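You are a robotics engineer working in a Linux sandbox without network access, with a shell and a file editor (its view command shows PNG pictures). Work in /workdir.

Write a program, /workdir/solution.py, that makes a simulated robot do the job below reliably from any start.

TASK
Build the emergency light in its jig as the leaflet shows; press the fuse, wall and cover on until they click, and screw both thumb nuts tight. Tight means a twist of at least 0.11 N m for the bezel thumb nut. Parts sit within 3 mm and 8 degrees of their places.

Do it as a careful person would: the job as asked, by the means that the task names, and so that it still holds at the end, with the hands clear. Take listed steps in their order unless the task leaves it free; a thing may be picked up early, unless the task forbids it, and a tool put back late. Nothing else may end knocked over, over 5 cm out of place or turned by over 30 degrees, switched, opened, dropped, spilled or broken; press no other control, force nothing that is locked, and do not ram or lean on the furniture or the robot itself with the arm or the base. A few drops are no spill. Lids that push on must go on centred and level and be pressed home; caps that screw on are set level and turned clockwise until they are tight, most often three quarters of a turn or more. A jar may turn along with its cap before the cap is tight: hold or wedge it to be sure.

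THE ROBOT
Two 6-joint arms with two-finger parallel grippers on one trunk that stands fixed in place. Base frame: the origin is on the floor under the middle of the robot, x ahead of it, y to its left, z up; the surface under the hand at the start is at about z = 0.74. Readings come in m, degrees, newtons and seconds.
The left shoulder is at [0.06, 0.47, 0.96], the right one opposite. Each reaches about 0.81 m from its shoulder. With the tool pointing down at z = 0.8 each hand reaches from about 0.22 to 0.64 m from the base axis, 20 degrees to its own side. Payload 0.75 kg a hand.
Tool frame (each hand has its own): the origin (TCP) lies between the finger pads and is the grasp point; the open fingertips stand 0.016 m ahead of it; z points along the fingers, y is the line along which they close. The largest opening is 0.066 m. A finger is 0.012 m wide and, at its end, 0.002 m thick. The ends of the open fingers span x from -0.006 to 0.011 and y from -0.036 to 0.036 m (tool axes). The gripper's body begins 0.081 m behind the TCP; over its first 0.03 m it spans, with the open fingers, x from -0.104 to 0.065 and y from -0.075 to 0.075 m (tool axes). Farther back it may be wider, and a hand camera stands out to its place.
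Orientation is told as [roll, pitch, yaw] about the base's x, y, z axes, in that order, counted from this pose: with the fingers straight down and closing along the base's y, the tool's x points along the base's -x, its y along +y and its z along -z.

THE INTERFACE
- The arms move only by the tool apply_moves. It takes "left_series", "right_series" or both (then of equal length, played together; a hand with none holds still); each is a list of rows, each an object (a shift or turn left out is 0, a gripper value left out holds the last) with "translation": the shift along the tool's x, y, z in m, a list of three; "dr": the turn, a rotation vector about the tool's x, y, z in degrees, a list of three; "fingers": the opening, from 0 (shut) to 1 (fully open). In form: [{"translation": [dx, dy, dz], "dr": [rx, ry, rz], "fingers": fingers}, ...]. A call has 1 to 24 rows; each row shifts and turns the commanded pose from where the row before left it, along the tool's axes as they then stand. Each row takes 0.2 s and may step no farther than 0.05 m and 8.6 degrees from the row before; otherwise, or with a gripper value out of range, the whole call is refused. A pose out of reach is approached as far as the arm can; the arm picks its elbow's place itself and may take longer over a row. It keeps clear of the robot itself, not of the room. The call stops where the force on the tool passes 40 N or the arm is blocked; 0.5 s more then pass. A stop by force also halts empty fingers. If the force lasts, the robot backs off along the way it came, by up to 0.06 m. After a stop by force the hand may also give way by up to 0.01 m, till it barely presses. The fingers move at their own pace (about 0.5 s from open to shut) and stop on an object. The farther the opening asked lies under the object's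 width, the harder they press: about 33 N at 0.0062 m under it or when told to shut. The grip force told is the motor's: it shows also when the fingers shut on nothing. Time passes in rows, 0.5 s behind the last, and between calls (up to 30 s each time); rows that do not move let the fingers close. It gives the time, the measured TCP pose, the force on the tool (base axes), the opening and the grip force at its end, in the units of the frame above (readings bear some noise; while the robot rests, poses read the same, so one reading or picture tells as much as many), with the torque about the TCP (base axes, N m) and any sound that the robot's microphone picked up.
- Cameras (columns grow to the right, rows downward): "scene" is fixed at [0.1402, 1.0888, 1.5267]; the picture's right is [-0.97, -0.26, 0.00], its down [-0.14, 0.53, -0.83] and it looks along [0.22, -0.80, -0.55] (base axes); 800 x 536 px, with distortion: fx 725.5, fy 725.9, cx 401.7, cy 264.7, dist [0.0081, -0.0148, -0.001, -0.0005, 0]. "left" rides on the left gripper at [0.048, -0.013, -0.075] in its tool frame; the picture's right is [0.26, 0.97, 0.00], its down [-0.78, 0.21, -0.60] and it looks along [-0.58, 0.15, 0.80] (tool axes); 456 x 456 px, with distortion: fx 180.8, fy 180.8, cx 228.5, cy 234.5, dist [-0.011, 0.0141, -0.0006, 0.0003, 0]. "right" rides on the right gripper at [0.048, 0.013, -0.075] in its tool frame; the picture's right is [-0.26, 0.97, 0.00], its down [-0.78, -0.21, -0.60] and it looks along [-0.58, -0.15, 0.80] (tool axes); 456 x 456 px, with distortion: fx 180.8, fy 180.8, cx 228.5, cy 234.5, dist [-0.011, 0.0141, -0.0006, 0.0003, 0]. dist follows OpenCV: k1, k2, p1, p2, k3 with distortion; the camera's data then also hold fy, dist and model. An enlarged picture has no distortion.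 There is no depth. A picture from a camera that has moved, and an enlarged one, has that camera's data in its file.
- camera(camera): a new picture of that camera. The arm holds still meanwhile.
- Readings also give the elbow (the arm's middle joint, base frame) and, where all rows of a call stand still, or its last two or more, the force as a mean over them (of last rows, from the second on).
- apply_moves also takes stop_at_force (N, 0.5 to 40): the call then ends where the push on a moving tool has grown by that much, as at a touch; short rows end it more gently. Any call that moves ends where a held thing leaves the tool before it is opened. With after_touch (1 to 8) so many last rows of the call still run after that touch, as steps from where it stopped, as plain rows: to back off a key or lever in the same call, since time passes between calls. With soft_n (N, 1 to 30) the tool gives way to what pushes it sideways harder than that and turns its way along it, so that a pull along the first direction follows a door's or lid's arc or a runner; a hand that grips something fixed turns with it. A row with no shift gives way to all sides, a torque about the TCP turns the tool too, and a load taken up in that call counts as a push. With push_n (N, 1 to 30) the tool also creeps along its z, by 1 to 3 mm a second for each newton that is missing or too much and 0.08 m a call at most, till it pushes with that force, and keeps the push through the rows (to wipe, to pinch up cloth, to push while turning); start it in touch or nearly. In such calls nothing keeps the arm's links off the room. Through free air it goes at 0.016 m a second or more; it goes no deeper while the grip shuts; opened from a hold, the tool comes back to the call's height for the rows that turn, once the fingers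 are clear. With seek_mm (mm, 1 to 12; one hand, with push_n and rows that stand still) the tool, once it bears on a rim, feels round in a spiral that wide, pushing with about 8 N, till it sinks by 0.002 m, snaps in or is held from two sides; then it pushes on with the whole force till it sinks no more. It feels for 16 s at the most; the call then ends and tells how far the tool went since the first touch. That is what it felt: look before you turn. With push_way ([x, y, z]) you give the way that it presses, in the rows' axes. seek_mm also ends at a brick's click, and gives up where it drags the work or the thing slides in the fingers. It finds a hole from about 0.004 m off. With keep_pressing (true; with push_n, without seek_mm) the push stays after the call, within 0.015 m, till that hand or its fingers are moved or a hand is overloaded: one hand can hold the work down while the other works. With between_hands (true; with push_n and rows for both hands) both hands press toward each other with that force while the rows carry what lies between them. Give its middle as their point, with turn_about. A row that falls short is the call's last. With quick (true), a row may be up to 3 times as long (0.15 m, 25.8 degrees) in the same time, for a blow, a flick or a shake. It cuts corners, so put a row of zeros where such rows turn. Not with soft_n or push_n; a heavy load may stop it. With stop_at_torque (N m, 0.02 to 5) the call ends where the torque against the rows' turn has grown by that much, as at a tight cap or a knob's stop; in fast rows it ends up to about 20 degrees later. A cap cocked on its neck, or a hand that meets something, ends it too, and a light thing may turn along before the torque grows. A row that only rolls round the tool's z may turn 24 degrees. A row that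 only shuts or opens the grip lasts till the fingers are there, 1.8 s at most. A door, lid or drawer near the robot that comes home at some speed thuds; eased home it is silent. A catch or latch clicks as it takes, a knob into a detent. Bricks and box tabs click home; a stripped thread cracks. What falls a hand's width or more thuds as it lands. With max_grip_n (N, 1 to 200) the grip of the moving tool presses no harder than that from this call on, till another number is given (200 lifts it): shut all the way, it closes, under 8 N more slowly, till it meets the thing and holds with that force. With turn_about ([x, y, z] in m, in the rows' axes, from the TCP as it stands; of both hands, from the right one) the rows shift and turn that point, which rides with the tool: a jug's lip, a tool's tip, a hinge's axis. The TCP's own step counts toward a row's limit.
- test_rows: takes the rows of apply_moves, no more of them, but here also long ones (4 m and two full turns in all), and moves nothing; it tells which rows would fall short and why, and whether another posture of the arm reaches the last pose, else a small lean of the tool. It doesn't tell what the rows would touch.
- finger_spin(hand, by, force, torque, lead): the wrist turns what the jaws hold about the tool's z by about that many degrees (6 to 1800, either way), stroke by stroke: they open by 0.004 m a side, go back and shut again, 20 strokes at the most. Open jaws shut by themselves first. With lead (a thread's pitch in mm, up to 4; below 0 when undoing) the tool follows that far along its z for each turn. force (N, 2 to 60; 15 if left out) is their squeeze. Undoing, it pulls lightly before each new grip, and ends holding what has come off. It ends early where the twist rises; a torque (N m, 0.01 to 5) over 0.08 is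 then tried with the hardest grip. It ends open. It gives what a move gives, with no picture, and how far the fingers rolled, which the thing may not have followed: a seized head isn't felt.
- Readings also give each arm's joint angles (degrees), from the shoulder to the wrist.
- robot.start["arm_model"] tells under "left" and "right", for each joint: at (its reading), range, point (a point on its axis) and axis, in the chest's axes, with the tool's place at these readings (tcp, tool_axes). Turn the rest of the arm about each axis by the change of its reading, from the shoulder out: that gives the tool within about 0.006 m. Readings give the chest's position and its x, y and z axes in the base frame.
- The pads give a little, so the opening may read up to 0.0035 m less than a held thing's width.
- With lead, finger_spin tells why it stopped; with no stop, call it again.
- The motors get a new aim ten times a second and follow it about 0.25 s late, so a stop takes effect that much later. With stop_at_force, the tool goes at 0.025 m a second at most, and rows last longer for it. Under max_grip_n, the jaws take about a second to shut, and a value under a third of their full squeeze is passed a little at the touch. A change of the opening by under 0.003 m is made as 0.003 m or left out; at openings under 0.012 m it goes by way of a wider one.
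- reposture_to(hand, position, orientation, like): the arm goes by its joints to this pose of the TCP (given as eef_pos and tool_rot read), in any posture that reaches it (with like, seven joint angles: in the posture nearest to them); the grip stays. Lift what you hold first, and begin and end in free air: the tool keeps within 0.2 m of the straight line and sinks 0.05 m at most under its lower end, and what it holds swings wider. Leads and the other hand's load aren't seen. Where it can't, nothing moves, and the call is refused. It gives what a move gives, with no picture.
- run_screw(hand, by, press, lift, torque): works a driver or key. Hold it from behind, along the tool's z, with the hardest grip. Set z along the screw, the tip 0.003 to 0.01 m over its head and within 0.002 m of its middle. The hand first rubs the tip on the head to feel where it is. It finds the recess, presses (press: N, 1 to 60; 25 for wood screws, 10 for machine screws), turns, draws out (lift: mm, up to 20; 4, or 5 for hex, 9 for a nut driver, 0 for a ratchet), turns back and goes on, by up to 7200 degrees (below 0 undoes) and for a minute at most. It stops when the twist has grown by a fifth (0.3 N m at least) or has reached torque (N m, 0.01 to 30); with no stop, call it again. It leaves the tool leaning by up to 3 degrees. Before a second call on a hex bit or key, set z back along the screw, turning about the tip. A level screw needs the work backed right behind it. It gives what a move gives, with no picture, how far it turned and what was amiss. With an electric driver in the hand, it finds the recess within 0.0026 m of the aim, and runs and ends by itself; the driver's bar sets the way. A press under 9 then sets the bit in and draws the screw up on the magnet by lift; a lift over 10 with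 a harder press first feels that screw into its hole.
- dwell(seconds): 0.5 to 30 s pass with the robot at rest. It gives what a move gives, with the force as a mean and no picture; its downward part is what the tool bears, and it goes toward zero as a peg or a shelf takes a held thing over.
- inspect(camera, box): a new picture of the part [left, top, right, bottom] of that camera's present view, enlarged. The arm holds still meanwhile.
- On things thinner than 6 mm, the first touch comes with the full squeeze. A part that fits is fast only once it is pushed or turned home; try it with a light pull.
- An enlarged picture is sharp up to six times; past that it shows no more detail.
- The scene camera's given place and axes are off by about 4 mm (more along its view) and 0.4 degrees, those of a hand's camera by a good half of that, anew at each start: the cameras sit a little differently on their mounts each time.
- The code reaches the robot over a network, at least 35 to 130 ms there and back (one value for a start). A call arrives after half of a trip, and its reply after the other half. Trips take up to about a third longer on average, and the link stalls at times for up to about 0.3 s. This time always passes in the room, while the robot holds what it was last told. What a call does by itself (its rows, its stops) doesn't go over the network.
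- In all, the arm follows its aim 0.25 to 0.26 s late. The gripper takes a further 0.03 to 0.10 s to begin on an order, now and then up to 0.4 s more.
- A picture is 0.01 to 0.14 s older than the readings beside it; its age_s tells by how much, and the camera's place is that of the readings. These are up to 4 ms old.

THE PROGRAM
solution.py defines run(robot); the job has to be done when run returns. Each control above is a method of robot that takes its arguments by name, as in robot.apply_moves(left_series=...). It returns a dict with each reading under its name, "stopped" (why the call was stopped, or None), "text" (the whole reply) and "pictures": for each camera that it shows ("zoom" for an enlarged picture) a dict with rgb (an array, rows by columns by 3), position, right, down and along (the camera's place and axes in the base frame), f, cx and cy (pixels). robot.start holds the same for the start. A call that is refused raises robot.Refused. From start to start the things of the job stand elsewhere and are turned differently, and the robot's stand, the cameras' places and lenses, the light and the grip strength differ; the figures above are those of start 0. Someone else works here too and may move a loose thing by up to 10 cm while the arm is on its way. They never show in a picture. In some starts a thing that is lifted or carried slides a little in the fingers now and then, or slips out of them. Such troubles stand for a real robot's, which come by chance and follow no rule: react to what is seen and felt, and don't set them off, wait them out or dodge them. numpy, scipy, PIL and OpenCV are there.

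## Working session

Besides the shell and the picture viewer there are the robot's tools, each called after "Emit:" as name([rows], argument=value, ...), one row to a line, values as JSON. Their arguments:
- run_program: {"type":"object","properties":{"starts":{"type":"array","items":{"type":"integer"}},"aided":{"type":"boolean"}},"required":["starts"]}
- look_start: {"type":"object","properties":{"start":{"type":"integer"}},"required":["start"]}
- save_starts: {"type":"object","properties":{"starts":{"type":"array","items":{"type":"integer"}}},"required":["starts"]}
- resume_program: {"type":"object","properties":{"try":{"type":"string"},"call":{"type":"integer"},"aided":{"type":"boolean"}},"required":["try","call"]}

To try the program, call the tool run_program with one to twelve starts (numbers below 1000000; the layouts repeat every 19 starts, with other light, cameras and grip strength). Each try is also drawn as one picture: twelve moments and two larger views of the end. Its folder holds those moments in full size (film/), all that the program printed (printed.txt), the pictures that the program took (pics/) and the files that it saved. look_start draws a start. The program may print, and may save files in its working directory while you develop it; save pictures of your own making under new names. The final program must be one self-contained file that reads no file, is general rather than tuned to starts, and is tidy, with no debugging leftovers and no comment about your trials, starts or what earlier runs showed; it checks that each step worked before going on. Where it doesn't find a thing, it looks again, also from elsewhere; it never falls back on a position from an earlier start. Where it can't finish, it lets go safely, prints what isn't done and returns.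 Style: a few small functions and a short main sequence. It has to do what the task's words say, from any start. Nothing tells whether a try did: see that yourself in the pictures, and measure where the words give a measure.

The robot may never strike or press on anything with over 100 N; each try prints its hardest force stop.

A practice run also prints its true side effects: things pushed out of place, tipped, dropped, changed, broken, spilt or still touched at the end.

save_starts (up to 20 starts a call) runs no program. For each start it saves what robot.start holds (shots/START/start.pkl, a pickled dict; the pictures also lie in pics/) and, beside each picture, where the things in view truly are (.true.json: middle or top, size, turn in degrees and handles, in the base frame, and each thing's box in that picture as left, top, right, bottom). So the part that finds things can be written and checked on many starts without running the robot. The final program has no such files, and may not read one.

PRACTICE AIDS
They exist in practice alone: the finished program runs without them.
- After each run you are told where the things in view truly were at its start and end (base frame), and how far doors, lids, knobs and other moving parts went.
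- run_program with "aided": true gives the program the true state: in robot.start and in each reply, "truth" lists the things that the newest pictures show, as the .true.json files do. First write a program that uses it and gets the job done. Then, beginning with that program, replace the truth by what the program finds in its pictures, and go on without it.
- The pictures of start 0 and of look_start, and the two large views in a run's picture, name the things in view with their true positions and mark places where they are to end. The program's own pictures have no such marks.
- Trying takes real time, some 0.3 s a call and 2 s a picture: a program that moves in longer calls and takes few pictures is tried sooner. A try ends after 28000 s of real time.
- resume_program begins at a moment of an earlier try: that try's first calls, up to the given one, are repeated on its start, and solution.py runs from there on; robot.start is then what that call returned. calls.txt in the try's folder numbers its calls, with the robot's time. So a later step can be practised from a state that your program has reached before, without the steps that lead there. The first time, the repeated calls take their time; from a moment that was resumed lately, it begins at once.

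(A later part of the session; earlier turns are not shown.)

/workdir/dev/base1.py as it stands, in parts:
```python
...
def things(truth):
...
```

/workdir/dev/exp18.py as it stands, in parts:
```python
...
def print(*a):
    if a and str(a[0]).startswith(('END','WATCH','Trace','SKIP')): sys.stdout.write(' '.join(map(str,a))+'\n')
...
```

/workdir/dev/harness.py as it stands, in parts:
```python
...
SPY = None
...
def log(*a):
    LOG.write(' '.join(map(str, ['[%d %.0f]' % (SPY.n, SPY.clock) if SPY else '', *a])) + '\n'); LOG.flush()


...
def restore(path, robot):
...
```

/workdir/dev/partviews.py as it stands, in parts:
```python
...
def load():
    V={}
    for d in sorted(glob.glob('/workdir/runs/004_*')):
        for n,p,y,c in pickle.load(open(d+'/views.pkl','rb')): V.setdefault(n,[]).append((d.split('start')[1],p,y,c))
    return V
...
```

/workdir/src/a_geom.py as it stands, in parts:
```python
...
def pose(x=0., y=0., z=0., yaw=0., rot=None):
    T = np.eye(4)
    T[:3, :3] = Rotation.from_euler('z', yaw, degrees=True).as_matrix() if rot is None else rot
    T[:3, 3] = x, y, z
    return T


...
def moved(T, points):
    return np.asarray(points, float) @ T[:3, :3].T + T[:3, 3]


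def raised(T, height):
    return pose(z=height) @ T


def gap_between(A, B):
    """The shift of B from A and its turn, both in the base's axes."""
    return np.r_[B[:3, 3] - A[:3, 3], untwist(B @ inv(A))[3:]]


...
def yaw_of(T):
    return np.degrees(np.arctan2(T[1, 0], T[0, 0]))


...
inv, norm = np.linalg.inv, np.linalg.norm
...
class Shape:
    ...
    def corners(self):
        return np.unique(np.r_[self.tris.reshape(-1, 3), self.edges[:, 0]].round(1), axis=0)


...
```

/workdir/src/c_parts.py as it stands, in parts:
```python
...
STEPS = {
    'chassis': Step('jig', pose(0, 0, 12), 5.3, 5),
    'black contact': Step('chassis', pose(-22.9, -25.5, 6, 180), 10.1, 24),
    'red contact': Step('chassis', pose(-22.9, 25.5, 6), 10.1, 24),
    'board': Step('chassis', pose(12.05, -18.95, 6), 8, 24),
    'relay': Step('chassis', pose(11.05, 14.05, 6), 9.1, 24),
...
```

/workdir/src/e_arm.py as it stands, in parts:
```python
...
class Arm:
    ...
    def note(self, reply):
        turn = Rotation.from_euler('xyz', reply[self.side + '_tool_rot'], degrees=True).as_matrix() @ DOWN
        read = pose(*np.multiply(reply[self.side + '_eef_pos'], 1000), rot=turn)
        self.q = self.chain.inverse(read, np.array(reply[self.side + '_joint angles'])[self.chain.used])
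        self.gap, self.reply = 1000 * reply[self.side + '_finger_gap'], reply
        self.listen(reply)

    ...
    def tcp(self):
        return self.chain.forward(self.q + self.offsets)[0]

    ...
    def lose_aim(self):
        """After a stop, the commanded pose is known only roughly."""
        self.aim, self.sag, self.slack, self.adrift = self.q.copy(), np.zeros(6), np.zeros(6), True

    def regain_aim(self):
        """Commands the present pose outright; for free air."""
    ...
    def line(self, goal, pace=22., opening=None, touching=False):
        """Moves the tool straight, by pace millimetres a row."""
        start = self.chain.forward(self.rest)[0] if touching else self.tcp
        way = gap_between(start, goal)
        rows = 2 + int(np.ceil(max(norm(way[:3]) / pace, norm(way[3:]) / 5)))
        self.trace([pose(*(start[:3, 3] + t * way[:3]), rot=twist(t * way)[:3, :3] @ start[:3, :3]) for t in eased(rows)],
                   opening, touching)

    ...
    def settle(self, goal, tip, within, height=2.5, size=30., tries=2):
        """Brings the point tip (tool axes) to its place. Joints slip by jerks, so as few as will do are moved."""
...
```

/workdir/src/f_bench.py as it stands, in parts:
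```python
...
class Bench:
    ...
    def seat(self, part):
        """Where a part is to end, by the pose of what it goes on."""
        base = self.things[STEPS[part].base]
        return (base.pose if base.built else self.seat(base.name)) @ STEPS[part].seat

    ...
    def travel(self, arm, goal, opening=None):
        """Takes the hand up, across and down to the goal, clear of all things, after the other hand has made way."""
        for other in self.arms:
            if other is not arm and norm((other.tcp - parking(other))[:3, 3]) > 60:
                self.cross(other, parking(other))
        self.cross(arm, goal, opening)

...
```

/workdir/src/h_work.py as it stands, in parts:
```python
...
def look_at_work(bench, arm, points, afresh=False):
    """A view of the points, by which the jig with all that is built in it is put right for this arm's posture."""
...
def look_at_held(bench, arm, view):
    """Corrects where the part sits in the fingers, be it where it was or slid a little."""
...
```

```bash
cd /workdir; cat src/h_work.py src/i_main.py
```

```text
# ---------------------------------------------------------------- looking at the work

FRAME = ('jig', 'chassis', 'wall', 'cover', 'sink')
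FIRM_HOLD = spread([0.5, 0.25, 0.5], [0.7, 1, 0.7])
LOOSE_HOLD = spread([3, 0.5, 4], [2, 6, 2])


def look_at(bench, arm, thing, doubt=0.):
    """Looks whether a thing lies where it is thought to, and notes just where."""
    view = arm.look(thing.points(), 8 + 2 * doubt)
    return thing.observe(view, bench.around(thing), LOOK_NOISE + spread([doubt, doubt, 0], [0, 0, doubt])) >= 0.4


def look_at_work(bench, arm, points, afresh=False):
    """A view of the points, by which the jig with all that is built in it is put right for this arm's posture."""
    view, jig = arm.look(points, 25 if afresh else 12), bench.things['jig']
    built = [thing for thing in bench.known() if thing.built]
    shape = sum(((t.shape if t.name in FRAME else t.shape.hiding_only()).at(inv(jig.pose) @ t.pose) for t in built), NOTHING)
    held = arm.held.shape.at(arm.tcp @ arm.held.in_hand) if arm.held else NOTHING
    guess = pose(*jig.pose[:2, 3], TABLE, yaw_of(jig.pose)) if afresh else jig.pose
    doubt = spread([2.5, 2.5, 1.2], [0.3, 0.3, 1]) if afresh else spread([0.7, 0.7, 0.5], [0.15, 0.15, 0.4])
    seen = fit(view, shape, guess, carried(doubt, inv(guess) @ pose(*np.mean(points, 0))), held)
    record('work', view, shape, guess, seen, held)  #DEV
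    if seen.match > 0.3:
        shift = seen.pose @ inv(jig.pose)
        for thing in built:
            thing.pose = shift @ thing.pose
    return view, seen.match > 0.3 and seen.points > 100


def look_at_held(bench, arm, view):
    """Corrects where the part sits in the fingers, be it where it was or slid a little."""
    thing = arm.held
    thing.pose, frame = arm.tcp @ thing.in_hand, inv(thing.in_hand) @ PINCH
    fits = [fit(view, thing.shape, thing.pose, carried(cov, frame), bench.around(thing)) for cov in (FIRM_HOLD, LOOSE_HOLD)]
    seen = fits[int(fits[1].match > fits[0].match + 0.06)]
    record('held ' + thing.name, view, thing.shape, thing.pose, seen, bench.around(thing))  #DEV
    log('   held', [round(float(f.match), 2) for f in fits], untwist(inv(thing.pose) @ fits[1].pose))  #DEV
    if seen.match > 0.3:
        thing.pose, thing.in_hand = seen.pose, inv(arm.tcp) @ seen.pose


def look_at_seated(bench, arm, thing):
    """Notes how a part sits that has just been let go; gives its shift and turn from the seat, or None if it is not seen."""
    thing.built = False
    view, _ = look_at_work(bench, arm, thing.points())
    seat, others = bench.seat(thing.name), bench.around(thing)
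    turn = pose(yaw=round(yaw_of(inv(seat) @ thing.pose) / thing.kind.period) * thing.kind.period)
    fits = [fit(view, thing.shape, seat, spread([0.4, 0.4, 0.5], 0.7), others),
            fit(view, thing.shape, raised(seat, 3), spread([0.5, 0.5, 4], 1.5), others),
            fit(view, thing.shape, thing.pose @ inv(turn), spread(1.5, 3), others)]
    seen = max(fits, key=lambda f: f.match + 0.05 * (f is fits[0]))
    record('seated ' + thing.name, view, thing.shape, seat, seen, others)  #DEV
    log('   seated', [(round(float(f.match), 2), untwist(inv(seat) @ f.pose)) for f in fits])  #DEV
    log('   truth', truth_of(thing), truth_of(bench.things['chassis']))  #DEV
    thing.pose, thing.cov, thing.built = seen.pose, spread(0.5, 0.7), True
    return untwist(inv(seat) @ seen.pose) if seen.match > 0.36 else None


# ---------------------------------------------------------------- picking up and putting down

def reach_for(bench, thing, move):
    """Brings the open fingers down on both sides of a part."""
    arm, grasp, tip = move.arm, move.grasp, PINCH[:3, 3]
    thing.pose = move.ends[0]
    depth = thing.corners[:, 2].max() - (grasp.tool @ PINCH)[2, 3]

    def hold(height=0.):
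        return raised(thing.pose @ grasp.tool, height)

    bench.travel(arm, hold(depth + 40), 66)
    if not look_at(bench, arm, thing, 3) and not look_at(bench, arm, thing, 8):
        thing.missing = True
        thing.blanks.append(thing.points())
        raise Mishap(f'the {thing.name} is not where it was')
    relief, openings = bench.relief(thing), [min(opening_for(grasp) + more, 66) for more in (10, 5, 0)]
    opening = max(openings, key=lambda gap: min(relief.margin(moved(hold(), hand_points(gap)[0])), 4))
    for attempt in range(4):
        arm.line(hold(min(depth, 20) + 8), opening=opening, touching=attempt > 0)
        look_at(bench, arm, thing, attempt)
        arm.settle(hold(min(depth, 20) + 6), tip, 1.2, 4)
        arm.line(hold(0.5), 10)
        log('   down', opening, gap_between(hold() @ PINCH, arm.tcp @ PINCH))  #DEV
        if (arm.tcp - hold())[2, 3] < 5:
            arm.settle(hold(), tip, 0.9, 1.2, tries=3)
            look_at(bench, arm, thing)
            return
    raise Mishap(f'the fingers do not get down beside the {thing.name}')


def pick(bench, thing, move):
    arm, grasp = move.arm, move.grasp
    reach_for(bench, thing, move)
    slip = untwist(inv(arm.tcp @ PINCH) @ thing.pose @ grasp.tool @ PINCH)
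    arm.clamp()
    log('  gripped', thing.name, 'gap %.1f' % arm.gap, 'width', grasp.width, 'slip', slip, arm.reply[arm.side + '_grip_force'])  #DEV
    if not -4.5 < arm.gap - grasp.width < 2.5:
        raise Mishap(f'the fingers missed the {thing.name}')
    thing.in_hand = PINCH @ twist(slip * [1, 0, 1, 0, 1, 0]) @ inv(grasp.tool @ PINCH)
    arm.held, thing.move, thing.blanks = thing, move, []


def let_go(arm):
    thing, arm.held = arm.held, None
    arm.press(0, PINCH[:3, 3])
    thing.pose = arm.tcp @ thing.in_hand
    arm.release(opening_for(thing.move.grasp))
    arm.line(raised(arm.tcp, 35), 12, touching=True)


def set_down(bench, move):
    arm, thing, place = move.arm, move.arm.held, move.ends[1]
    bench.travel(arm, raised(place, 25) @ inv(thing.in_hand))
    look_at_held(bench, arm, arm.look(moved(arm.tcp @ thing.in_hand, thing.corners)))
    arm.line(raised(place, 9) @ inv(thing.in_hand))
    arm.settle(raised(place, 8) @ inv(thing.in_hand), thing.in_hand[:3, 3], 2, 5, 80)
    arm.line(raised(place, -6) @ inv(thing.in_hand), 4)
    let_go(arm)
    thing.lies_at(thing.pose)
    if not look_at(bench, arm, thing, 1):
        thing.missing = True
        raise Mishap(f'the {thing.name} did not stay where it was put')


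def insert(bench, move):
    """Brings the held part down into its seat; where it lands on a rim, it is lifted and aimed anew."""
    arm, thing = move.arm, move.arm.held
    step, size = STEPS[thing.name], max(thing.corners[:, 0].max(), 20)
    turn = pose(yaw=yaw_of(inv(bench.seat(thing.name)) @ move.ends[1]))

    def goal(height):
        return raised(bench.seat(thing.name) @ turn, height) @ inv(thing.in_hand)

    def height():
        log('    at', gap_between(bench.seat(thing.name) @ turn, arm.tcp @ thing.in_hand), arm.reply[arm.side + '_ft_force'])  #DEV
        return (arm.tcp @ thing.in_hand - bench.seat(thing.name))[2, 3]

    def look(afresh=False):
        mouth = moved(raised(bench.seat(thing.name), step.entry), thing.corners * [1, 1, 0])
        view, seen = look_at_work(bench, arm, np.r_[moved(arm.tcp @ thing.in_hand, thing.corners), mouth], afresh)
        look_at_held(bench, arm, view)
        return seen

    bench.travel(arm, goal(step.drop + 22))
    if not look(afresh=True):
        bench.travel(arm, pose(-75) @ goal(step.drop + 40))
        look(afresh=True)
        bench.travel(arm, goal(step.drop + 22))
    if step.drop > step.entry + 5:
        arm.line(goal(step.drop + 6))
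        arm.settle(goal(step.drop + 5), thing.in_hand[:3, 3], 1.2, 4, size)
    inward, clicks = pose(*0.7 * unit((arm.chain.shoulder - arm.tcp[:3, 3])[:2])), arm.clicks
    for attempt in range(8):
        arm.line(goal(step.entry + 7), 10, touching=attempt > 0)
        look()
        arm.settle(goal(step.entry + 4), thing.in_hand[:3, 3], 1.1, 3, size, 1)
        arm.wiggle(inward @ goal(step.entry - 6), 8, 1.3 + 0.15 * attempt)
        if height() < step.entry - (1.3 if thing.name in PRESSES else 2.5):
            break
    else:
        raise Mishap(f'the {thing.name} does not go in')
    with suppress(Mishap):
        if height() > 1:
            arm.wiggle(goal(-4), step.entry - 1, 0.5, 1 + (step.entry > 12), touching=True)
        for force in (5, 8):
            if height() > 1.5:
                arm.press(force, PINCH[:3, 3])
        if thing.name == 'fuse' and arm.clicks == clicks:
            arm.press_to_click(PINCH[:3, 3])
    log('  INSERT', thing.name, height(), 'attempt', attempt)  #DEV
    thing.built = True
    let_go(arm)
    thing.clicked = arm.clicks > clicks


def press_home(bench, thing):
    """Presses on the middle of a part, harder and harder, until it clicks."""
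    move = extended(all_moves(bench, thing, PRESSES[thing.name]), thing, thing.pose, 20, bench.relief(thing), True)[0]
    if move.arm is None:
        raise Mishap(f'no arm can press the {thing.name}')
    arm, tip, spot, gap = move.arm, PINCH[:3, 3], inv(thing.pose) @ move.ends[0] @ move.grasp.tool, move.grasp.width
    bench.travel(arm, raised(thing.pose @ spot, 25), gap)
    look_at_work(bench, arm, thing.points(), afresh=True)
    arm.line(raised(thing.pose @ spot, 10))
    arm.settle(raised(thing.pose @ spot, 9), tip, 1.2, 3)
    arm.line(raised(thing.pose @ spot, 0 if gap else -4), 4)
    clicks = arm.clicks
    if gap:
        arm.clamp(outward=True)
        log('    spread', arm.gap, gap_between(thing.pose @ spot @ PINCH, arm.tcp @ PINCH))  #DEV
    arm.press_to_click(tip)
    arm.press(0, tip)
    arm.release()
    arm.line(raised(arm.tcp, 30), 12, touching=True)
    thing.clicked |= arm.clicks > clicks
    return arm


def screw_down(bench, nut):
    """Turns a nut in strokes about its stud, until it is down and the twist has grown by more than makes it tight."""
    move = plan_strokes(bench, nut)
    arm, first, sweep = move.arm, yaw_of(move.ends[0]), yaw_of(inv(move.ends[1]) @ move.ends[0])
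    yaws, lead, twists = np.linspace(first, first - sweep, 1 + int(sweep / 7.5)), np.zeros(3), []

    def hold(yaw, height=0.):
        return pose(*(nut.pose[:3, 3] + lead + (0, 0, height)), yaw) @ move.grasp.tool

    nut.lies_at(nut.pose)
    reach_for(bench, nut, move)
    for stroke in range(int(8 * 360 / sweep)):
        miss = gap_between(hold(first) @ PINCH, arm.tcp @ PINCH)[:3] + lead
        if stroke:
            arm.clamp()
        arm.trace([hold(yaw, -1.5) for yaw in yaws[1:]], touching=True)
        twists.append(arm.reply[arm.side + '_moment'][2])
        force = arm.reply[arm.side + '_grip_force'], arm.gap  #DEV
        arm.release(opening_for(move.grasp))
        lead -= 0.5 * miss
        arm.trace([hold(yaw) for yaw in yaws[-2::-1]], touching=True)
        if stroke % 2:
            look_at(bench, arm, nut, 0.5)
        left = (nut.pose - bench.seat(nut.name))[2, 3] + THREAD
        log('  stroke', stroke, 'twist', twists[-1], 'left %.1f' % left, 'miss', miss, force)  #DEV
        if left < 2 and min(twists[-3:]) > np.percentile(twists, 25) + TIGHT:
            return arm.line(raised(arm.tcp, 35), 12, touching=True)
    raise Mishap(f'the {nut.name} does not get tight')


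# ---------------------------------------------------------------- the job

def move_nearer(bench, thing, move):
    pick(bench, thing, move)
    set_down(bench, move)


def fetch(bench, thing):
    """Gets a part into the hand that can seat it, after the parts that it would put out of reach have been moved."""
    for lost in [t for t in bench.things.values() if t.missing or (t is thing and t.pose is None)]:
        find_again(bench, lost)
    for other in in_the_shade(bench, thing.name):
        move_nearer(bench, other, plan(bench, other))
    for _ in range(3):
        move = plan(bench, thing)
        if at_seat(bench, thing, move):
            return pick(bench, thing, move)
        move_nearer(bench, thing, move)
    raise Mishap(f'the {thing.name} cannot be brought within reach')


def at_seat(bench, thing, move):
    return norm((move.ends[1] - bench.seat(thing.name))[:3, 3]) < 15


def check_seat(bench, thing):
    """Sees that a part sits in its place, and presses it home if it is one that clicks."""
    off = look_at_seated(bench, thing.move.arm, thing)
    for _ in range(3):
        if thing.name in PRESSES and off is not None and (off[2] > 1.1 or (off[2] > 0.6 and not thing.clicked)):
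            off = look_at_seated(bench, press_home(bench, thing), thing)
    log('RESULT', thing.name, off, thing.clicked)  #DEV
    if off is None or norm(off[:3]) > 2.7 or norm(off[3:]) > 6:
        thing.built, thing.missing = thing.clicked, off is None and not thing.clicked
        raise Mishap(f'the {thing.name} does not sit in its place')


def fit_part(bench, thing):
    """Takes a part from wherever it is, in a hand or on the bench, to its seat."""
    for arm in bench.arms:
        if arm.held and not (arm.held is thing and at_seat(bench, thing, thing.move)):
            set_down(bench, arm.held.move)
    if not thing.built:
        if all(arm.held is None for arm in bench.arms):
            fetch(bench, thing)
        checkpoint('held ' + thing.name, bench)  #DEV
        insert(bench, thing.move)
    check_seat(bench, thing)


def back_off(bench):
    """After a mishap: notes what has been dropped, frees the empty fingers and lifts the hands."""
    for arm in bench.arms:
        thing = arm.held
        if thing and arm.gap < thing.move.grasp.width / 3:
            thing.pose, thing.missing, arm.held = arm.tcp @ thing.in_hand, True, None
            log('DROPPED', thing.name, thing.pose[:3, 3])  #DEV
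        with suppress(Mishap):
            if not arm.held:
                arm.release()
            if arm.tcp[2, 3] < 950:
                arm.line(raised(arm.tcp, 40), 12, touching=True)


def persist(bench, step, *things):
    """Tries a step again and again; tells whether it came off."""
    for _ in range(6):
        try:
            step(bench, *things)
            return True
        except Mishap as trouble:
            print(trouble)
            log('MISHAP', trouble)  #DEV
            back_off(bench)
    return False


def clear_away(bench):
    for arm in bench.arms:
        bench.cross(arm, parking(arm))
```

```bash
cd /workdir; cat dev/harness.py dev/exp18.py dev/mk.sh dev/l.sh dev/v.py; ls dev; ls runs | tail -30
```

```text
# ================================================================ DEV HARNESS
import pickle, time, signal, traceback, sys, os, json
np.set_printoptions(precision=2, suppress=True, linewidth=220)
LOG = open('log.txt', 'a')
SPY = None
RECORDS = []


def log(*a):
    LOG.write(' '.join(map(str, ['[%d %.0f]' % (SPY.n, SPY.clock) if SPY else '', *a])) + '\n'); LOG.flush()


def record(name, view, shape, before, seen, others):
    if name.startswith('sight') and not os.environ.get('ALLREC'):
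        return
    d = untwist(inv(before) @ seen.pose)
    k = len(RECORDS)
    RECORDS.append(name)
    log('  fit#%d %s m=%.2f n=%d d=%s' % (k, name, seen.match, seen.points, d))
    os.makedirs('fits', exist_ok=True)
    to = inv(view.camera)
    P, _ = edge_points(view, shape, to @ seen.pose, others.at(to))
    with open('fits/%04d.pkl' % k, 'wb') as f:
        pickle.dump(dict(name=name, n=SPY.n if SPY else 0, jpg=cv2.imencode('.jpg', view.rgb, [1, 93])[1], f=view.f, centre=view.centre,
                         camera=view.camera, before=before, pose=seen.pose, match=seen.match,
                         uv=view.pixels(moved(to @ seen.pose, P)).astype(np.float32), gap=getattr(view, 'gap', None),
                         mount=getattr(view, 'mount', None), scene=getattr(view, 'scene', None)), f)


def checkpoint(tag, bench, shots=None):
    arms = [dict({k: v for k, v in vars(a).items() if k not in ('robot', 'chain', 'sightings', 'finger_fits', 'held', 'reply', 'lens')},
                 held=a.held and a.held.name, chain=vars(a.chain), lens={k: v for k, v in a.lens.items() if k != 'rgb'},
                 reply={k: v for k, v in a.reply.items() if k != 'pictures'},
                 sightings=[(q, t.name, tuple(s)) for q, t, s in a.sightings], finger_fits=[tuple(s) for s in a.finger_fits]) for a in bench.arms]
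    things = {n: {k: v for k, v in vars(t).items() if k not in ('kind', 'shape', 'corners')} for n, t in bench.things.items()}
    for d in things.values():
        m = d.get('move')
        d['move'] = m and (m.cost, bench.arms.index(m.arm), tuple(m.grasp), m.ends)
    sh = [(dict(rgb=v.rgb, f=v.f, cx=v.centre[0], cy=v.centre[1]), v.camera, vars(v.fingers), bench.arms.index(a), q) for v, a, q in shots or []]
    things['$'] = {k: v for k, v in vars(bench).items() if k not in ('arms', 'things')}
    pickle.dump((arms, things, sh, SPY.n, dict(SPY.truth)), open('ck_%s.pkl' % tag.replace(' ', '_'), 'wb'))
    log('CHECKPOINT', tag, 'call', SPY.n)


def restore(path, robot):
    arms, things, sh, n, truth = pickle.load(open(path, 'rb'))
    b = Bench.__new__(Bench)
    b.things, b.arms = {}, []
    vars(b).update(things.pop('$', {}))
    for name, d in things.items():
        b.things[name] = Thing(name)
        vars(b.things[name]).update(d)
    for d in arms:
        a = Arm.__new__(Arm)
        vars(a).update(dict(clicks=0, opening=66, sag=np.zeros(6)), **d)
        a.robot, a.held, a.chain = robot, d['held'] and b.things[d['held']], Chain.__new__(Chain)
        vars(a.chain).update(d['chain'])
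        a.sightings, a.finger_fits = [(q, b.things[t], Fit(*s)) for q, t, s in d['sightings']], [Fit(*s) for s in d['finger_fits']]
        b.arms.append(a)
    for t in b.things.values():
        t.move = t.move and Move(t.move[0], b.arms[t.move[1]], Grasp(*t.move[2]), t.move[3])
    if robot:
        robot.n, robot.truth = n, truth
    return b, [(View(p, c, Shape(**f)), b.arms[i], q) for p, c, f, i, q in sh], truth


TRUE = {'chassis': 'light chassis', 'sink': 'heat sink', 'lens': 'lamp lens', 'cup': 'reflector cup', 'led': 'led module', 'bezel': 'lens bezel',
        'red contact': 'red battery contact', 'black contact': 'black battery contact', 'relay': 'changeover relay', 'board': 'charger board',
        'capacitor': 'capacitor', 'switch': 'switch panel', 'socket': 'socket panel', 'wall': 'housing wall', 'cover': 'lamp cover', 'fuse': 'fuse', 'nut': 'nut', 'jig': 'jig'}


def truth_of(thing):
    key = TRUE.get(thing.name) or TRUE[thing.name.split()[-1]]
    c = [t for t in SPY.last.get('truth') or [] if key in t['name']]
    if c:
        t = min(c, key=lambda t: norm(np.array(t['centre'][:2]) * 1000 - thing.pose[:2, 3]))
        return np.array(t['centre']) * 1000, 'yaw', t['yaw'], 'tilt', t.get('tilt'), t['foot_top_z']


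class Timeout(BaseException):
    pass


def _alarm(*a):
    raise Timeout()


class Spy:
    def __init__(s, robot):
        s.r, s.n, s.start, s.Refused, s.t0, s.truth, s.clock, s.last = robot, 0, robot.start, robot.Refused, time.time(), {}, 0, robot.start
        s.see(robot.start)

    def see(s, r):
        for t in r.get('truth') or []:
            s.truth[(t['name'], tuple(t['centre']))] = dict(t, call=s.n)

    def __getattr__(s, name):
        if name.startswith('__'):
        f = getattr(s.r, name)

        def call(**k):
            if time.time() - s.t0 > LIMIT:
                raise Timeout()
            s.n += 1
            r = f(**k)
            s.clock = r.get('clock', s.clock)
            s.last = r
            s.see(r)
            extra = [l for l in r['text'].split('\n') if not l.startswith(('clock', 'left_', 'right_', 'chest', 'left joints', 'right joints', 'truth', 'stops so far'))]
            if (extra and name != 'inspect') or r.get('heard'):
                log('TEXT', name, extra, repr(r.get('heard')))
            return r
        return call


_run = globals().get('run')


def run(robot):
    global SPY
    signal.signal(signal.SIGALRM, _alarm)
    signal.alarm(LIMIT + 60)
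    SPY = spy = Spy(robot)
    try:
        dev_run(spy)
    except Timeout:
        print('WATCHDOG')
        traceback.print_exc(file=LOG)
    except Exception:
        traceback.print_exc(file=LOG)
        print('Trace', traceback.format_exc()[-300:])
    signal.alarm(0)
    LOG.flush()
    print('END calls', spy.n, 'clock', spy.clock, 'real', round(time.time() - spy.t0), 'cpu', round(time.process_time()))
LIMIT=4800
class GiveUp(Exception): pass
def print(*a):
    if a and str(a[0]).startswith(('END','WATCH','Trace','SKIP')): sys.stdout.write(' '.join(map(str,a))+'\n')
def dev_run(robot):
    bench=Bench(robot)
    learn_arms(bench)
    take_stock(bench)
    log('STOCK missing',[n for n,t in bench.things.items() if t.pose is None])
    checkpoint('stock',bench)
    skipped=[]
    for part in STEPS:
        thing=bench.things[part]
        checkpoint(part,bench)
        try:
            ok=persist(bench,fit_part,thing)
        except GiveUp:
            ok=False
        if not ok:
            log('SKIP',part); skipped.append(part)
            if any(a.held for a in bench.arms) or part in ('chassis','wall','cover','sink'): break
            for t in bench.things.values():
                if t.missing: t.pose,t.missing=None,False
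    else:
        checkpoint('screw',bench)
        for part in ('left nut','right nut'):
            if bench.things[part].built and not persist(bench,screw_down,bench.things[part]): skipped.append('tight '+part)
        clear_away(bench)
    print('SKIP',skipped)
#!/bin/bash
# mk.sh experiment.py : builds a dev solution.py
cd /workdir; cat src/*.py dev/harness.py $1 > solution.py; python -c "import ast;ast.parse(open('solution.py').read())"
#!/bin/bash
# l.sh run from to [extra grep -v]
grep -v "CHECKPOINT\|${4:-fit#\|settle}" /workdir/runs/$1/log.txt | sed 's/array(//g; s/  */ /g' | uniq | cut -c1-260 | awk -F'[][ ]' -v a=$2 -v b=$3 '$2>=a && $2<=b'
import sys
exec(open('/workdir/dev/lib2.py').read())
run=sys.argv[1];ks=[int(k) for k in sys.argv[2].split(',')];size=int(sys.argv[3]) if len(sys.argv)>3 else 380
grid([fitpic(run,abs(k),size,dots=k>0) for k in ks],int(sys.argv[4]) if len(sys.argv)>4 else 3)
an1.py
an10.py
an11.py
an12.py
an13.py
an2.pkl
an2.py
an3.py
an4.py
an5.py
an6.py
an7.py
an8.py
an9.py
base0.py
base1.py
bundle.py
exp1.py
exp10.py
exp11.py
exp12.py
exp13.py
exp14.py
exp15.py
exp16.py
exp17.py
exp18.py
exp19.py
exp2.py
exp3.py
exp4.py
exp5.py
exp6.py
exp7.py
exp8.py
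exp9.py
fing.py
handobs.pkl
handobs.py
harness.py
jigs.py
l.sh
layouts.pkl
leaf.py
lib.py
lib2.py
mk.sh
mont.py
params.pkl
partviews.py
pm.py
refine.py
t1.py
t2.py
t3.py
t5.py
t6.py
t7.py
t8.py
t9.py
v.py
016_start0
017_start0
018_start0
019_start0
020_start0
021_start0
022_start0
023_start0
024_start0
025_start0
026_start0
027_start0
028_start0
029_start0
030_start0
031_start0
032_start0
033_start0
034_start19
034_start21
034_start23
034_start24
034_start27
034_start28
034_start29
034_start31
034_start32
034_start34
034_start35
034_start37
```

```bash
cd /workdir; for r in runs/034_*; do echo -n "$(basename $r): "; grep "INSERT\|MISHAP" $r/log.txt | sed -E 's/^\[[0-9]+ [0-9]+\] +//; s/INSERT (.*) (-?[0-9]+\.[0-9])[0-9e-]* attempt ([0-9])/\1:\2(\3)/; s/MISHAP the /!/' | sed 's/ contact//; s/left /l/; s/right /r/' | tr '\n' ' ' | cut -c1-900; echo; done
```

```text
034_start19: chassis:-0.0(1) black:-0.1(0) red:-1.4(0) board:0.8(1) relay:0.5(2) fuse:-1.0(0) capacitor:-0.3(0) wall:0.9(0) socket:-1.0(0) switch:-0.0(0) cover:4.1(0) sink:-0.1(0) lled:0.8(0) rled:0.1(1) lcup:-0.0(0) rcup:0.2(0) lens:0.6(0) bezel:1.1(0) lnut:1.8(1) !lnut does not sit in its place lnut:3.5(1) !lnut does not sit in its place lnut:3.9(0) !lnut does not sit in its place lnut:0.4(7) rnut:2.1(4) !rnut does not sit in its place rnut:0.4(0) !lnut does not get tight !lnut does not get tight !lnut does not get tight !lnut is not where it was !lnut does not get tight !lnut does not get tight !rnut does not get tight !rnut does not get tight !rnut does not get tight !rnut does not get tight !rnut does not get tight 

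034_start21: !chassis does not go in !chassis does not go in chassis:0.8(0) black:-1.1(0) red:-0.4(0) board:-0.3(6) relay:0.6(0) fuse:-1.6(0) capacitor:-0.3(0) wall:1.1(0) socket:-1.0(0) switch:-0.0(3) cover:1.1(0) sink:1.3(0) lled:-0.7(0) rled:0.7(0) lcup:4.0(0) !lcup does not sit in its place lcup:4.0(0) rcup:-0.5(0) lens:0.6(0) bezel:0.3(0) lnut:1.3(0) rnut:3.1(0) !rnut does not sit in its place rnut:2.6(0) !rnut does not get tight !rnut does not get tight !rnut does not get tight !rnut does not get tight !rnut does not get tight !rnut does not get tight 

034_start23: chassis:1.3(2) black:-2.3(0) red:-1.3(0) board:0.5(3) !fingers missed the relay !fingers missed the relay !fingers missed the relay !fingers missed the relay !fingers missed the relay !fingers missed the relay fuse:-1.3(0) capacitor:-0.8(0) wall:1.3(7) socket:-1.4(0) switch:-0.7(0) !cover does not go in !cover does not go in !cover does not go in !cover does not go in !cover does not go in !cover does not go in 

034_start24: chassis:0.3(0) black:0.2(0) red:-0.0(0) board:0.9(2) relay:0.9(0) fuse:-0.3(0) capacitor:-0.1(0) wall:0.9(0) socket:-0.5(0) !fingers missed the switch !fingers missed the switch switch:0.5(0) cover:1.2(0) sink:0.9(2) lled:-0.4(3) rled:0.5(0) lcup:0.9(0) rcup:0.4(0) lens:1.9(3) !lens does not sit in its place lens:0.1(0) bezel:1.6(0) lnut:2.7(0) rnut:2.4(3) !lnut does not get tight !larm stopped: stopped in row 16 (left hand): the held thing left the tool; the commanded pose is now the measured one !lnut does not get tight !lnut does not get tight !lnut does not get tight !lnut does not get tight 

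034_start27: !chassis does not go in chassis:0.9(0) black:0.5(0) red:-0.5(5) board:0.9(0) relay:0.2(3) fuse:-0.8(0) capacitor:-0.7(0) wall:1.3(0) socket:-1.4(0) switch:1.2(0) !cover is not where it was 

034_start28: chassis:0.3(3) black:-1.3(1) red:-0.4(0) board:0.8(0) relay:0.2(0) fuse:-1.5(0) capacitor:-0.5(0) wall:0.9(0) socket:-1.3(0) switch:-0.2(0) !cover does not go in !cover does not go in !cover does not go in !cover does not go in !cover does not go in !cover does not go in 

034_start29: chassis:-0.2(7) black:-0.4(2) red:0.0(0) board:0.2(0) relay:0.7(0) fuse:-1.1(1) capacitor:-0.2(0) wall:0.8(1) socket:-0.9(0) !fingers missed the switch switch:0.0(0) !cover does not go in !cover does not go in !cover does not go in cover:1.9(0) sink:0.8(0) lled:-0.7(0) rled:0.6(2) lcup:0.5(0) rcup:0.8(0) lens:1.1(0) bezel:1.4(0) lnut:0.4(2) rnut:1.1(0) 

034_start31: chassis:-0.6(5) black:-1.1(0) red:-0.6(0) board:0.2(1) relay:-0.9(0) fuse:-1.5(0) capacitor:-0.5(0) wall:0.8(0) socket:0.1(0) switch:-0.2(0) !cover does not go in !cover does not go in !cover does not go in !cover does not go in !cover does not go in !cover does not go in 

034_start32: chassis:1.3(4) black:-0.0(1) red:-0.9(0) board:-0.1(0) relay:-1.2(1) fuse:-1.6(0) capacitor:-0.7(2) wall:1.2(0) socket:-1.0(0) switch:-0.4(0) cover:2.1(5) sink:0.0(0) lled:0.7(4) !rled does not go in !rled does not go in !rled does not go in rled:0.2(0) !rled does not sit in its place rled:0.1(0) lcup:0.1(0) rcup:0.7(0) lens:1.4(1) bezel:0.8(0) lnut:0.7(0) rnut:0.5(0) 

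034_start34: MISHAP no arm can bring the chassis to its place chassis:0.4(0) black:-1.0(0) red:-1.7(0) board:-0.1(0) relay:-1.1(1) fuse:-1.4(0) capacitor:-0.8(0) wall:1.1(0) socket:-1.5(0) switch:-0.2(0) cover:0.9(4) sink:-0.5(0) lled:0.2(0) rled:-1.8(0) lcup:0.8(0) rcup:-0.0(0) lens:-0.3(0) !lens does not sit in its place lens:-0.2(0) bezel:1.0(0) lnut:1.0(2) rnut:1.4(1) !lnut does not get tight !lnut does not get tight !lnut does not get tight !lnut does not get tight !lnut does not get tight !lnut does not get tight 

034_start35: chassis:-0.4(3) black:-0.9(0) red:-1.0(0) board:0.8(0) relay:-0.7(0) fuse:-0.5(0) capacitor:-0.5(3) wall:1.1(0) socket:-1.1(1) switch:-0.5(0) cover:1.3(0) sink:0.2(0) lled:0.0(0) !lled does not sit in its place lled:-1.7(0) rled:0.9(3) lcup:0.1(0) rcup:0.1(0) lens:-0.0(0) bezel:0.5(0) lnut:3.2(0) !lnut does not sit in its place !lnut does not go in lnut:1.2(4) !lnut does not sit in its place !fingers missed the lnut !fingers missed the lnut !fingers missed the lnut rnut:1.4(0) 

034_start37: chassis:0.8(0) black:0.5(0) red:0.4(0) board:0.9(0) relay:1.1(0) fuse:-1.2(0) capacitor:-0.2(0) wall:1.3(1) socket:-0.4(0) switch:0.3(0) cover:0.9(5) sink:0.0(1) lled:-1.1(0) rled:0.6(0) lcup:3.4(0) rcup:0.3(0) lens:-0.1(0) bezel:1.2(0) lnut:1.6(7) rnut:0.9(0) 
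```

```bash
cd /workdir; grep -n "CHECKPOINT held chassis" -A 60 runs/034_start21/log.txt | sed 's/array(//g; s/  */ /g' | cut -c1-200 | head -75
```

```text
97:[100 155] CHECKPOINT held chassis call 100
98-[104 162] fit#57 work m=0.78 n=539 d=[0. 0.8 0.1 0.17 0.15 0.27]
99-[104 162] fit#58 held chassis m=0.55 n=866 d=[-0.14 -0.46 0.19 -0.39 -0.01 -0.28]
100-[104 162] held [0.55, 0.55] [-0.16 -0.52 0.22 -0.46 0.04 -0.32]
101-[106 164] fit#59 work m=0.75 n=568 d=[ 0.11 -0.07 0. -0.03 0.07 -0.09]
102-[106 164] fit#60 held chassis m=0.58 n=907 d=[-0.07 -0.06 0.06 -0.02 0.09 -0.03]
103-[106 164] held [0.58, 0.58] [-0.07 -0.07 0.09 -0.02 0.08 -0.03]
104-[106 164] settle [ 0.99 -1.63 -0.17 -0.12 -0.18 -0.24] [-0.48 -0.1 -0.15 -0.2 ]
105-[107 165] settle [ 1.96 -2.42 0.1 -0.14 -0.14 -0.28] [ 0.26 -0.11 -0.11 -0.23]
106-[108 169] at [ 2.05 -2.51 5.18 -0.7 -0.74 -0.04] [14.5, -15.7, -4.0]
107-[110 170] fit#61 work m=0.81 n=667 d=[ 0.12 -0.04 0.1 -0.05 0.03 -0.19]
108-[110 170] fit#62 held chassis m=0.58 n=906 d=[ 0.13 -0.01 0.03 0.03 -0.27 -0. ]
109-[110 170] held [0.58, 0.58] [ 0.14 -0.02 0.02 0.04 -0.27 -0. ]
110-[110 170] settle [-0.96 1.21 -0.35 0.2 0.25 -0.17] [-0.95 0.17 0.21 -0.14]
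111-[111 172] settle [-0.36 0.68 -1.06 0.34 0.3 -0.12] [-2.9 0.28 0.25 -0.1 ]
112-[112 176] at [ 1.32 -0.27 4.8 -0.28 -0.34 -0.18] [13.8, -15.8, -2.6]
113-[114 177] fit#63 work m=0.74 n=619 d=[-0.31 -0.15 -0.11 -0.03 0.04 0.07]
114-[114 177] fit#64 held chassis m=0.58 n=909 d=[ 0.01 -0. 0.06 -0.07 -0.08 0.04]
115-[114 177] held [0.58, 0.58] [ 0.01 0. 0.06 -0.08 -0.09 0.05]
116-[114 177] settle [-1.25 -0.91 -0.75 -0.48 -0.21 -0.14] [-2.05 -0.4 -0.18 -0.12]
117-[115 179] settle [ 1.03 0.67 -1.07 -0.13 -0.2 0.02] [-2.91 -0.11 -0.17 0.02]
118-[116 183] at [ 1.41 -1.47 5.25 -0.7 -0.3 -0.02] [13.6, -15.1, -1.5]
119-[118 184] fit#65 work m=0.80 n=643 d=[ 0.07 0.26 0.01 -0.01 0.02 -0.05]
120-[118 184] fit#66 held chassis m=0.58 n=905 d=[ 0.05 -0.01 -0. 0.01 -0.07 -0.03]
121-[118 184] held [0.58, 0.58] [ 0.05 -0. -0.01 0.02 -0.07 -0.03]
122-[118 184] settle [-0.85 0.2 -0.49 -0.29 -0.17 0.04] [-1.33 -0.24 -0.14 0.03]
123-[119 189] at [-0.86 -0.3 4.98 -0.6 -0.23 -0.13] [2.7, -3.4, -3.4]
124-[121 190] fit#67 work m=0.78 n=621 d=[ 0.09 -0.1 -0.14 -0.01 0.02 0.09]
125-[121 190] fit#68 held chassis m=0.58 n=908 d=[-0.02 0.02 -0. 0.02 0.04 0.02]
126-[121 190] held [0.58, 0.58] [-0.02 0.01 0.02 0.04 0.03 0.01]
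127-[121 190] settle [ 1.81 -0.55 -0.32 0.05 -0.24 0.49] [-0.88 0.04 -0.2 0.41]
128-[122 192] settle [-1.43 1.19 -0.94 0.82 0.67 -0.46] [-2.56 0.68 0.55 -0.38]
129-[123 196] at [-0.87 0.04 4.55 -0.37 0.02 -0.07] [7.3, -8.7, -4.4]
130-[125 197] fit#69 work m=0.78 n=567 d=[ 0.03 -0. 0.05 -0.01 0.04 0. ]
131-[125 197] fit#70 held chassis m=0.57 n=907 d=[ 0. -0.01 0.01 -0.01 -0.01 0. ]
132-[125 197] held [0.57, 0.57] [ 0. -0. 0. -0.01 -0.01 0.01]
133-[125 197] settle [ 0.83 -1.3 -0.24 -0.45 -0.38 0.25] [-0.66 -0.37 -0.32 0.21]
134-[126 199] settle [-0.21 0.26 -1.62 0.13 -0.02 -0.06] [-4.42 0.11 -0.01 -0.05]
135-[127 203] at [-0.43 0.47 4.01 -0.41 -0.17 -0.32] [11.7, -13.1, -0.2]
136-[129 205] fit#71 work m=0.75 n=620 d=[ 0.07 -0.01 0.02 -0.02 0.02 -0.03]
137-[129 205] fit#72 held chassis m=0.59 n=908 d=[-0.01 0.01 -0.01 -0.02 -0. 0.02]
138-[129 205] held [0.59, 0.59] [-0.01 0.01 -0.01 -0.02 -0.01 0.02]
139-[129 205] settle [-0.98 -0.85 -0.29 -0.27 0.01 -0.28] [-0.79 -0.22 0.01 -0.23]
140-[130 206] settle [ 1.69 -0.16 -1.32 -0.31 -0. 0. ] [-3.6 -0.26 -0. 0. ]
141-[131 210] at [ 0.9 -2.51 5.2 -0.84 -0.26 -0.04] [3.4, -5.9, -3.0]
142-[133 212] fit#73 work m=0.83 n=665 d=[-0.16 -0.15 -0.01 -0.02 -0.01 -0.14]
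143-[133 212] fit#74 held chassis m=0.57 n=901 d=[ 0.07 -0.01 0.03 0.02 -0.16 -0.04]
144-[133 212] held [0.57, 0.58] [ 0.08 -0.01 0.03 -0.02 -0.15 -0.03]
145-[133 212] settle [-0.86 1.15 -0.43 0.53 0.2 0.15] [-1.17 0.44 0.17 0.12]
146-[134 214] settle [ 0.82 -0.5 -1.4 0.34 -0.08 0.27] [-3.83 0.28 -0.07 0.23]
147-[135 218] at [ 0.17 -1.86 5.05 -0.69 -0.12 0.21] [-3.9, 4.1, -3.4]
148-[135 218] MISHAP the chassis does not go in
149:[137 220] CHECKPOINT held chassis call 137
150-[140 223] fit#75 work m=0.82 n=512 d=[-0.07 0.55 -0.22 0.21 0.1 0.37]
151-[140 223] fit#76 held chassis m=0.56 n=871 d=[ 0.18 -0.01 0.09 -0.06 -0.46 -0.02]
152-[140 223] held [0.56, 0.57] [ 0.19 -0. 0.08 -0.06 -0.49 -0.01]
153-[142 225] fit#77 work m=0.79 n=657 d=[ 0.22 -0.4 0.24 -0.04 0.07 -0.16]
154-[142 225] fit#78 held chassis m=0.56 n=910 d=[-0. 0.01 0.07 -0.03 -0.01 0.04]
155-[142 225] held [0.56, 0.56] [-0.01 0.01 0.09 -0.05 -0.01 0.03]
156-[142 225] settle [-2.35 -0.04 -1.9 0.22 0.26 -0.53] [-5.18 0.18 0.21 -0.44]
157-[143 227] settle [ 1.82 -2.31 0.84 -0.28 -0.15 -0.2 ] [ 2.29 -0.23 -0.13 -0.16]
158-[144 231] at [ 0.01 0.41 4.2 -0.07 -0.35 -0.72] [3.6, -4.3, -1.4]
159-[146 232] fit#79 work m=0.80 n=648 d=[-0.06 0.36 0.06 -0.04 0.05 -0.1 ]
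160-[146 232] fit#80 held chassis m=0.58 n=911 d=[ 0. 0.02 -0.01 0.08 0.04 -0.01]
161-[146 232] held [0.58, 0.58] [-0. 0.02 -0.01 0.1 0.04 0. ]
162-[146 232] settle [ 0.1 -0.26 0.19 -0.32 -0. 0.42] [ 0.52 -0.26 -0. 0.35]
163-[147 237] at [ 0.28 -0.03 4.41 -0.39 -0.56 -0.01] [13.8, -16.1, -3.4]
164-[149 239] fit#81 work m=0.78 n=603 d=[-0.13 -0.31 -0.06 -0.04 0.04 0.05]
165-[149 239] fit#82 held chassis m=0.56 n=909 d=[-0. -0. 0. -0.02 -0.01 0.02]
166-[149 239] held [0.56, 0.56] [-0. -0.01 0.02 -0.04 -0.02 0.02]
167-[149 239] settle [ 0.55 -0.5 -1.14 0.05 0.07 -0.04] [-3.12 0.04 0.06 -0.04]
168-[150 244] at [-0.02 -1.97 5.51 -0.62 -0.28 -0.1 ] [10.7, -14.5, -4.3]
169-[152 245] fit#83 work m=0.78 n=625 d=[ 0.22 0.27 0.23 -0.02 0.05 -0.01]
170-[152 245] fit#84 held chassis m=0.57 n=909 d=[ 0.02 -0.01 0.01 -0.02 -0.04 -0.02]
171-[152 245] held [0.57, 0.57] [ 0.01 -0.01 0.01 -0.01 -0.03 0. ]
```

```bash
cd /workdir; cat dev/exp19.py | head -30; cat dev/lib2.py | head -40; grep -h "CHECKPOINT held" runs/034_start{21,23,28}/log.txt | sed 's/CHECKPOINT held//' | tr '\n' ' ' | cut -c1-1500
```

```text
LIMIT=230
class GiveUp(Exception): pass
def dev_run(robot):
    bench,_,_=restore('/workdir/runs/028_start0/ck_socket.pkl',robot)
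    T=bench.things
    for n in ('cover','right nut'):
        persist(bench,fit_part,T[n]); checkpoint(n,bench)
    T['sink'].missing=True
    find_again(bench,T['sink'])
    restore('ck_cover.pkl',None)
    persist(bench,screw_down,T['right nut'])
import os,glob
os.makedirs('/tmp/w',exist_ok=True);os.chdir('/tmp/w')
for f in sorted(glob.glob('/workdir/src/*.py')): exec(compile(open(f).read(),f,'exec'))
exec(open('/workdir/dev/harness.py').read())
exec('\n'.join(open('/workdir/dev/lib.py').read().split('\n')[2:]))
QUIET=False
def log(*a):
    if not QUIET: print(*a)
def record(*a): pass
def checkpoint(*a): pass
def fitpic(run,k,size=300,gamma=.7,dots=True):
    d=pickle.load(open(glob.glob(f'/workdir/runs/{run}/fits/%04d.pkl'%k)[0],'rb'));im=(255*(cv2.imdecode(d['jpg'],1)/255.)**gamma).astype(np.uint8)
    s=size/456;im=cv2.resize(im,(size,size),interpolation=cv2.INTER_AREA if s<1 else cv2.INTER_CUBIC)
    if dots:
        for u in (d['uv']+.5)*s-.5: cv2.circle(im,(int(u[0]*16),int(u[1]*16)),9,(255,0,255),-1,cv2.LINE_AA,4)
    cv2.putText(im,'%d %s %.2f'%(k,d['name'],d['match']),(3,12),0,.42,(255,255,0));return im
[100 155]  chassis call 100 [137 220]  chassis call 137 [168 278]  chassis call 168 [192 319]  black contact call 192 [219 364]  red contact call 219 [244 402]  board call 244 [290 479]  relay call 290 [315 519]  fuse call 315 [344 562]  capacitor call 344 [367 603]  wall call 367 [408 674]  socket call 408 [431 714]  switch call 431 [465 777]  cover call 465 [493 823]  sink call 493 [520 864]  left led call 520 [543 902]  right led call 543 [566 940]  left cup call 566 [592 979]  left cup call 592 [619 1019]  right cup call 619 [643 1057]  lens call 643 [667 1095]  bezel call 667 [688 1130]  left nut call 688 [714 1167]  right nut call 714 [741 1204]  right nut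 call 741 [100 148]  chassis call 100 [134 202]  black contact call 134 [157 238]  red contact call 157 [178 272]  board call 178 [290 436]  fuse call 290 [314 472]  capacitor call 314 [364 547]  wall call 364 [435 667]  socket call 435 [457 706]  switch call 457 [479 745]  cover call 479 [520 818]  cover call 520 [555 878]  cover call 555 [590 937]  cover call 590 [629 1001]  cover call 629 [667 1063]  cover call 667 [100 150]  chassis call 100 [135 210]  black contact call 135 [166 261]  red contact call 166 [192 300]  board call 192 [216 336]  relay call 216 [242 377]  fuse call 242 [266 414]  capacitor call 266 [316 494]  wall call 316 [359 564]  socket call 359 [381 601]  switch call 381 [406 642]  cover call 406 [447 715]  cover call 447 [486 779]  cover call 486 [523 841]  cover call 523 [558 902]  cover call 55
```

```bash
cd /workdir; cat > dev/exp20.py <<'EOF'
LIMIT=520
class GiveUp(Exception): pass
def seek(arm,width,force,rows=1):
    down=arm.tcp[:3,:3].T@(0,0,-1.)
    t0=SPY.clock
    reply=arm.robot.apply_moves(**{arm.side+'_series':[{}]*rows},push_n=force,seek_mm=width,push_way=down.tolist())
    arm.note(reply); arm.lose_aim()
    log('   SEEK took %.1f'%(SPY.clock-t0), reply['stopped'])
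def trials(bench,thing,offs):
    move=thing.move; arm=move.arm
    step, size = STEPS[thing.name], max(thing.corners[:, 0].max(), 20)
    turn = pose(yaw=yaw_of(inv(bench.seat(thing.name)) @ move.ends[1]))
    def goal(height): return raised(bench.seat(thing.name) @ turn, height) @ inv(thing.in_hand)
    def height(tag=''):
        log('    at',tag, gap_between(bench.seat(thing.name) @ turn, arm.tcp @ thing.in_hand), arm.reply[arm.side + '_ft_force'], 'jig',bench.things['jig'].pose[:2,3])
        return (arm.tcp @ thing.in_hand - bench.seat(thing.name))[2, 3]
    def look(afresh=False):
        mouth = moved(raised(bench.seat(thing.name), step.entry), thing.corners * [1, 1, 0])
        view, seen = look_at_work(bench, arm, np.r_[moved(arm.tcp @ thing.in_hand, thing.corners), mouth], afresh)
        look_at_held(bench, arm, view)
    bench.travel(arm, goal(step.drop + 22)); look(True)
    for off in offs:
        arm.line(goal(step.entry + 7), 10); look()
        arm.settle(pose(*off)@goal(step.entry + 3), thing.in_hand[:3, 3], 1.1, 3, size, 2)
        height('before')
        seek(arm,4,6)
        height('AFTER')
        look()
        arm.line(raised(arm.tcp,20),10,touching=True)
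        height('lifted')
        arm.regain_aim()
def dev_run(robot):
    bench,_,_=restore('/workdir/runs/034_start21/ck_held_chassis.pkl',robot)
    trials(bench,bench.things['chassis'],[(0,0),(2,0),(-2,0),(0,2),(0,-2),(2,2),(0,0)])
EOF
python - <<'EOF'
import pickle
print(pickle.load(open('/workdir/runs/034_start21/ck_held_chassis.pkl','rb'))[3])
EOF
dev/mk.sh dev/exp20.py
```

```text
168
```

Emit:
resume_program(try="034_start21", call=168)

```text
start 21: the program ran to its end; ended at 458 s after 57 calls; force stops 0; side effects: el chassis is still touched; picture: runs/035_start21/film.png
truly, at the start (base frame, m): light chassis middle [0.296, 0.3, 0.759], turned -90.0 degrees; heat sink middle [0.286, 0.154, 0.754], turned -90.0 degrees; lamp lens middle [0.362, 0.154, 0.75], turned -90.0 degrees; reflector cup middle [0.44, 0.186, 0.756], turned -90.0 degrees; led module middle [0.592, 0.258, 0.748], turned -44.0 degrees; reflector cup middle [0.296, 0.049, 0.752], turned -41.0 degrees; led module middle [0.519, 0.201, 0.752], turned 152.0 degrees; lens bezel middle [0.498, -0.353, 0.75], turned 8.0 degrees; red battery contact middle [0.357, -0.196, 0.763], turned -90.0 degrees; black battery contact middle [0.289, -0.196, 0.763], turned -90.0 degrees; changeover relay middle [0.296, -0.253, 0.762], turned -90.0 degrees; charger board middle [0.36, -0.253, 0.757], turned -90.0 degrees; capacitor middle [0.296, -0.31, 0.757], turned -90.0 degrees; switch panel middle [0.44, -0.216, 0.761], turned -90.0 degrees; socket panel middle [0.437, -0.288, 0.761], turned -90.0 degrees; housing wall middle [0.404, 0.3, 0.772], turned -90.0 degrees
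truly, at the end (base frame, m): light chassis middle [0.431, -0.027, 0.772], turned -90.0 degrees; heat sink middle [0.286, 0.154, 0.754], turned -90.0 degrees; lamp lens middle [0.362, 0.154, 0.75], turned -90.0 degrees; reflector cup middle [0.44, 0.186, 0.756], turned -90.0 degrees; led module middle [0.592, 0.258, 0.748], turned -44.0 degrees; reflector cup middle [0.296, 0.049, 0.752], turned -41.0 degrees; led module middle [0.519, 0.201, 0.752], turned 152.0 degrees; lens bezel middle [0.498, -0.353, 0.75], turned 8.0 degrees; red battery contact middle [0.357, -0.196, 0.763], turned -90.0 degrees; black battery contact middle [0.289, -0.196, 0.763], turned -90.0 degrees; changeover relay middle [0.296, -0.253, 0.762], turned -90.0 degrees; charger board middle [0.36, -0.253, 0.757], turned -90.0 degrees; capacitor middle [0.296, -0.31, 0.757], turned -90.0 degrees; switch panel middle [0.44, -0.216, 0.761], turned -90.0 degrees; socket panel middle [0.437, -0.288, 0.761], turned -90.0 degrees; housing wall middle [0.404, 0.3, 0.772], turned -90.0 degrees
END calls 225 clock 458.2 real 157 cpu 12
```

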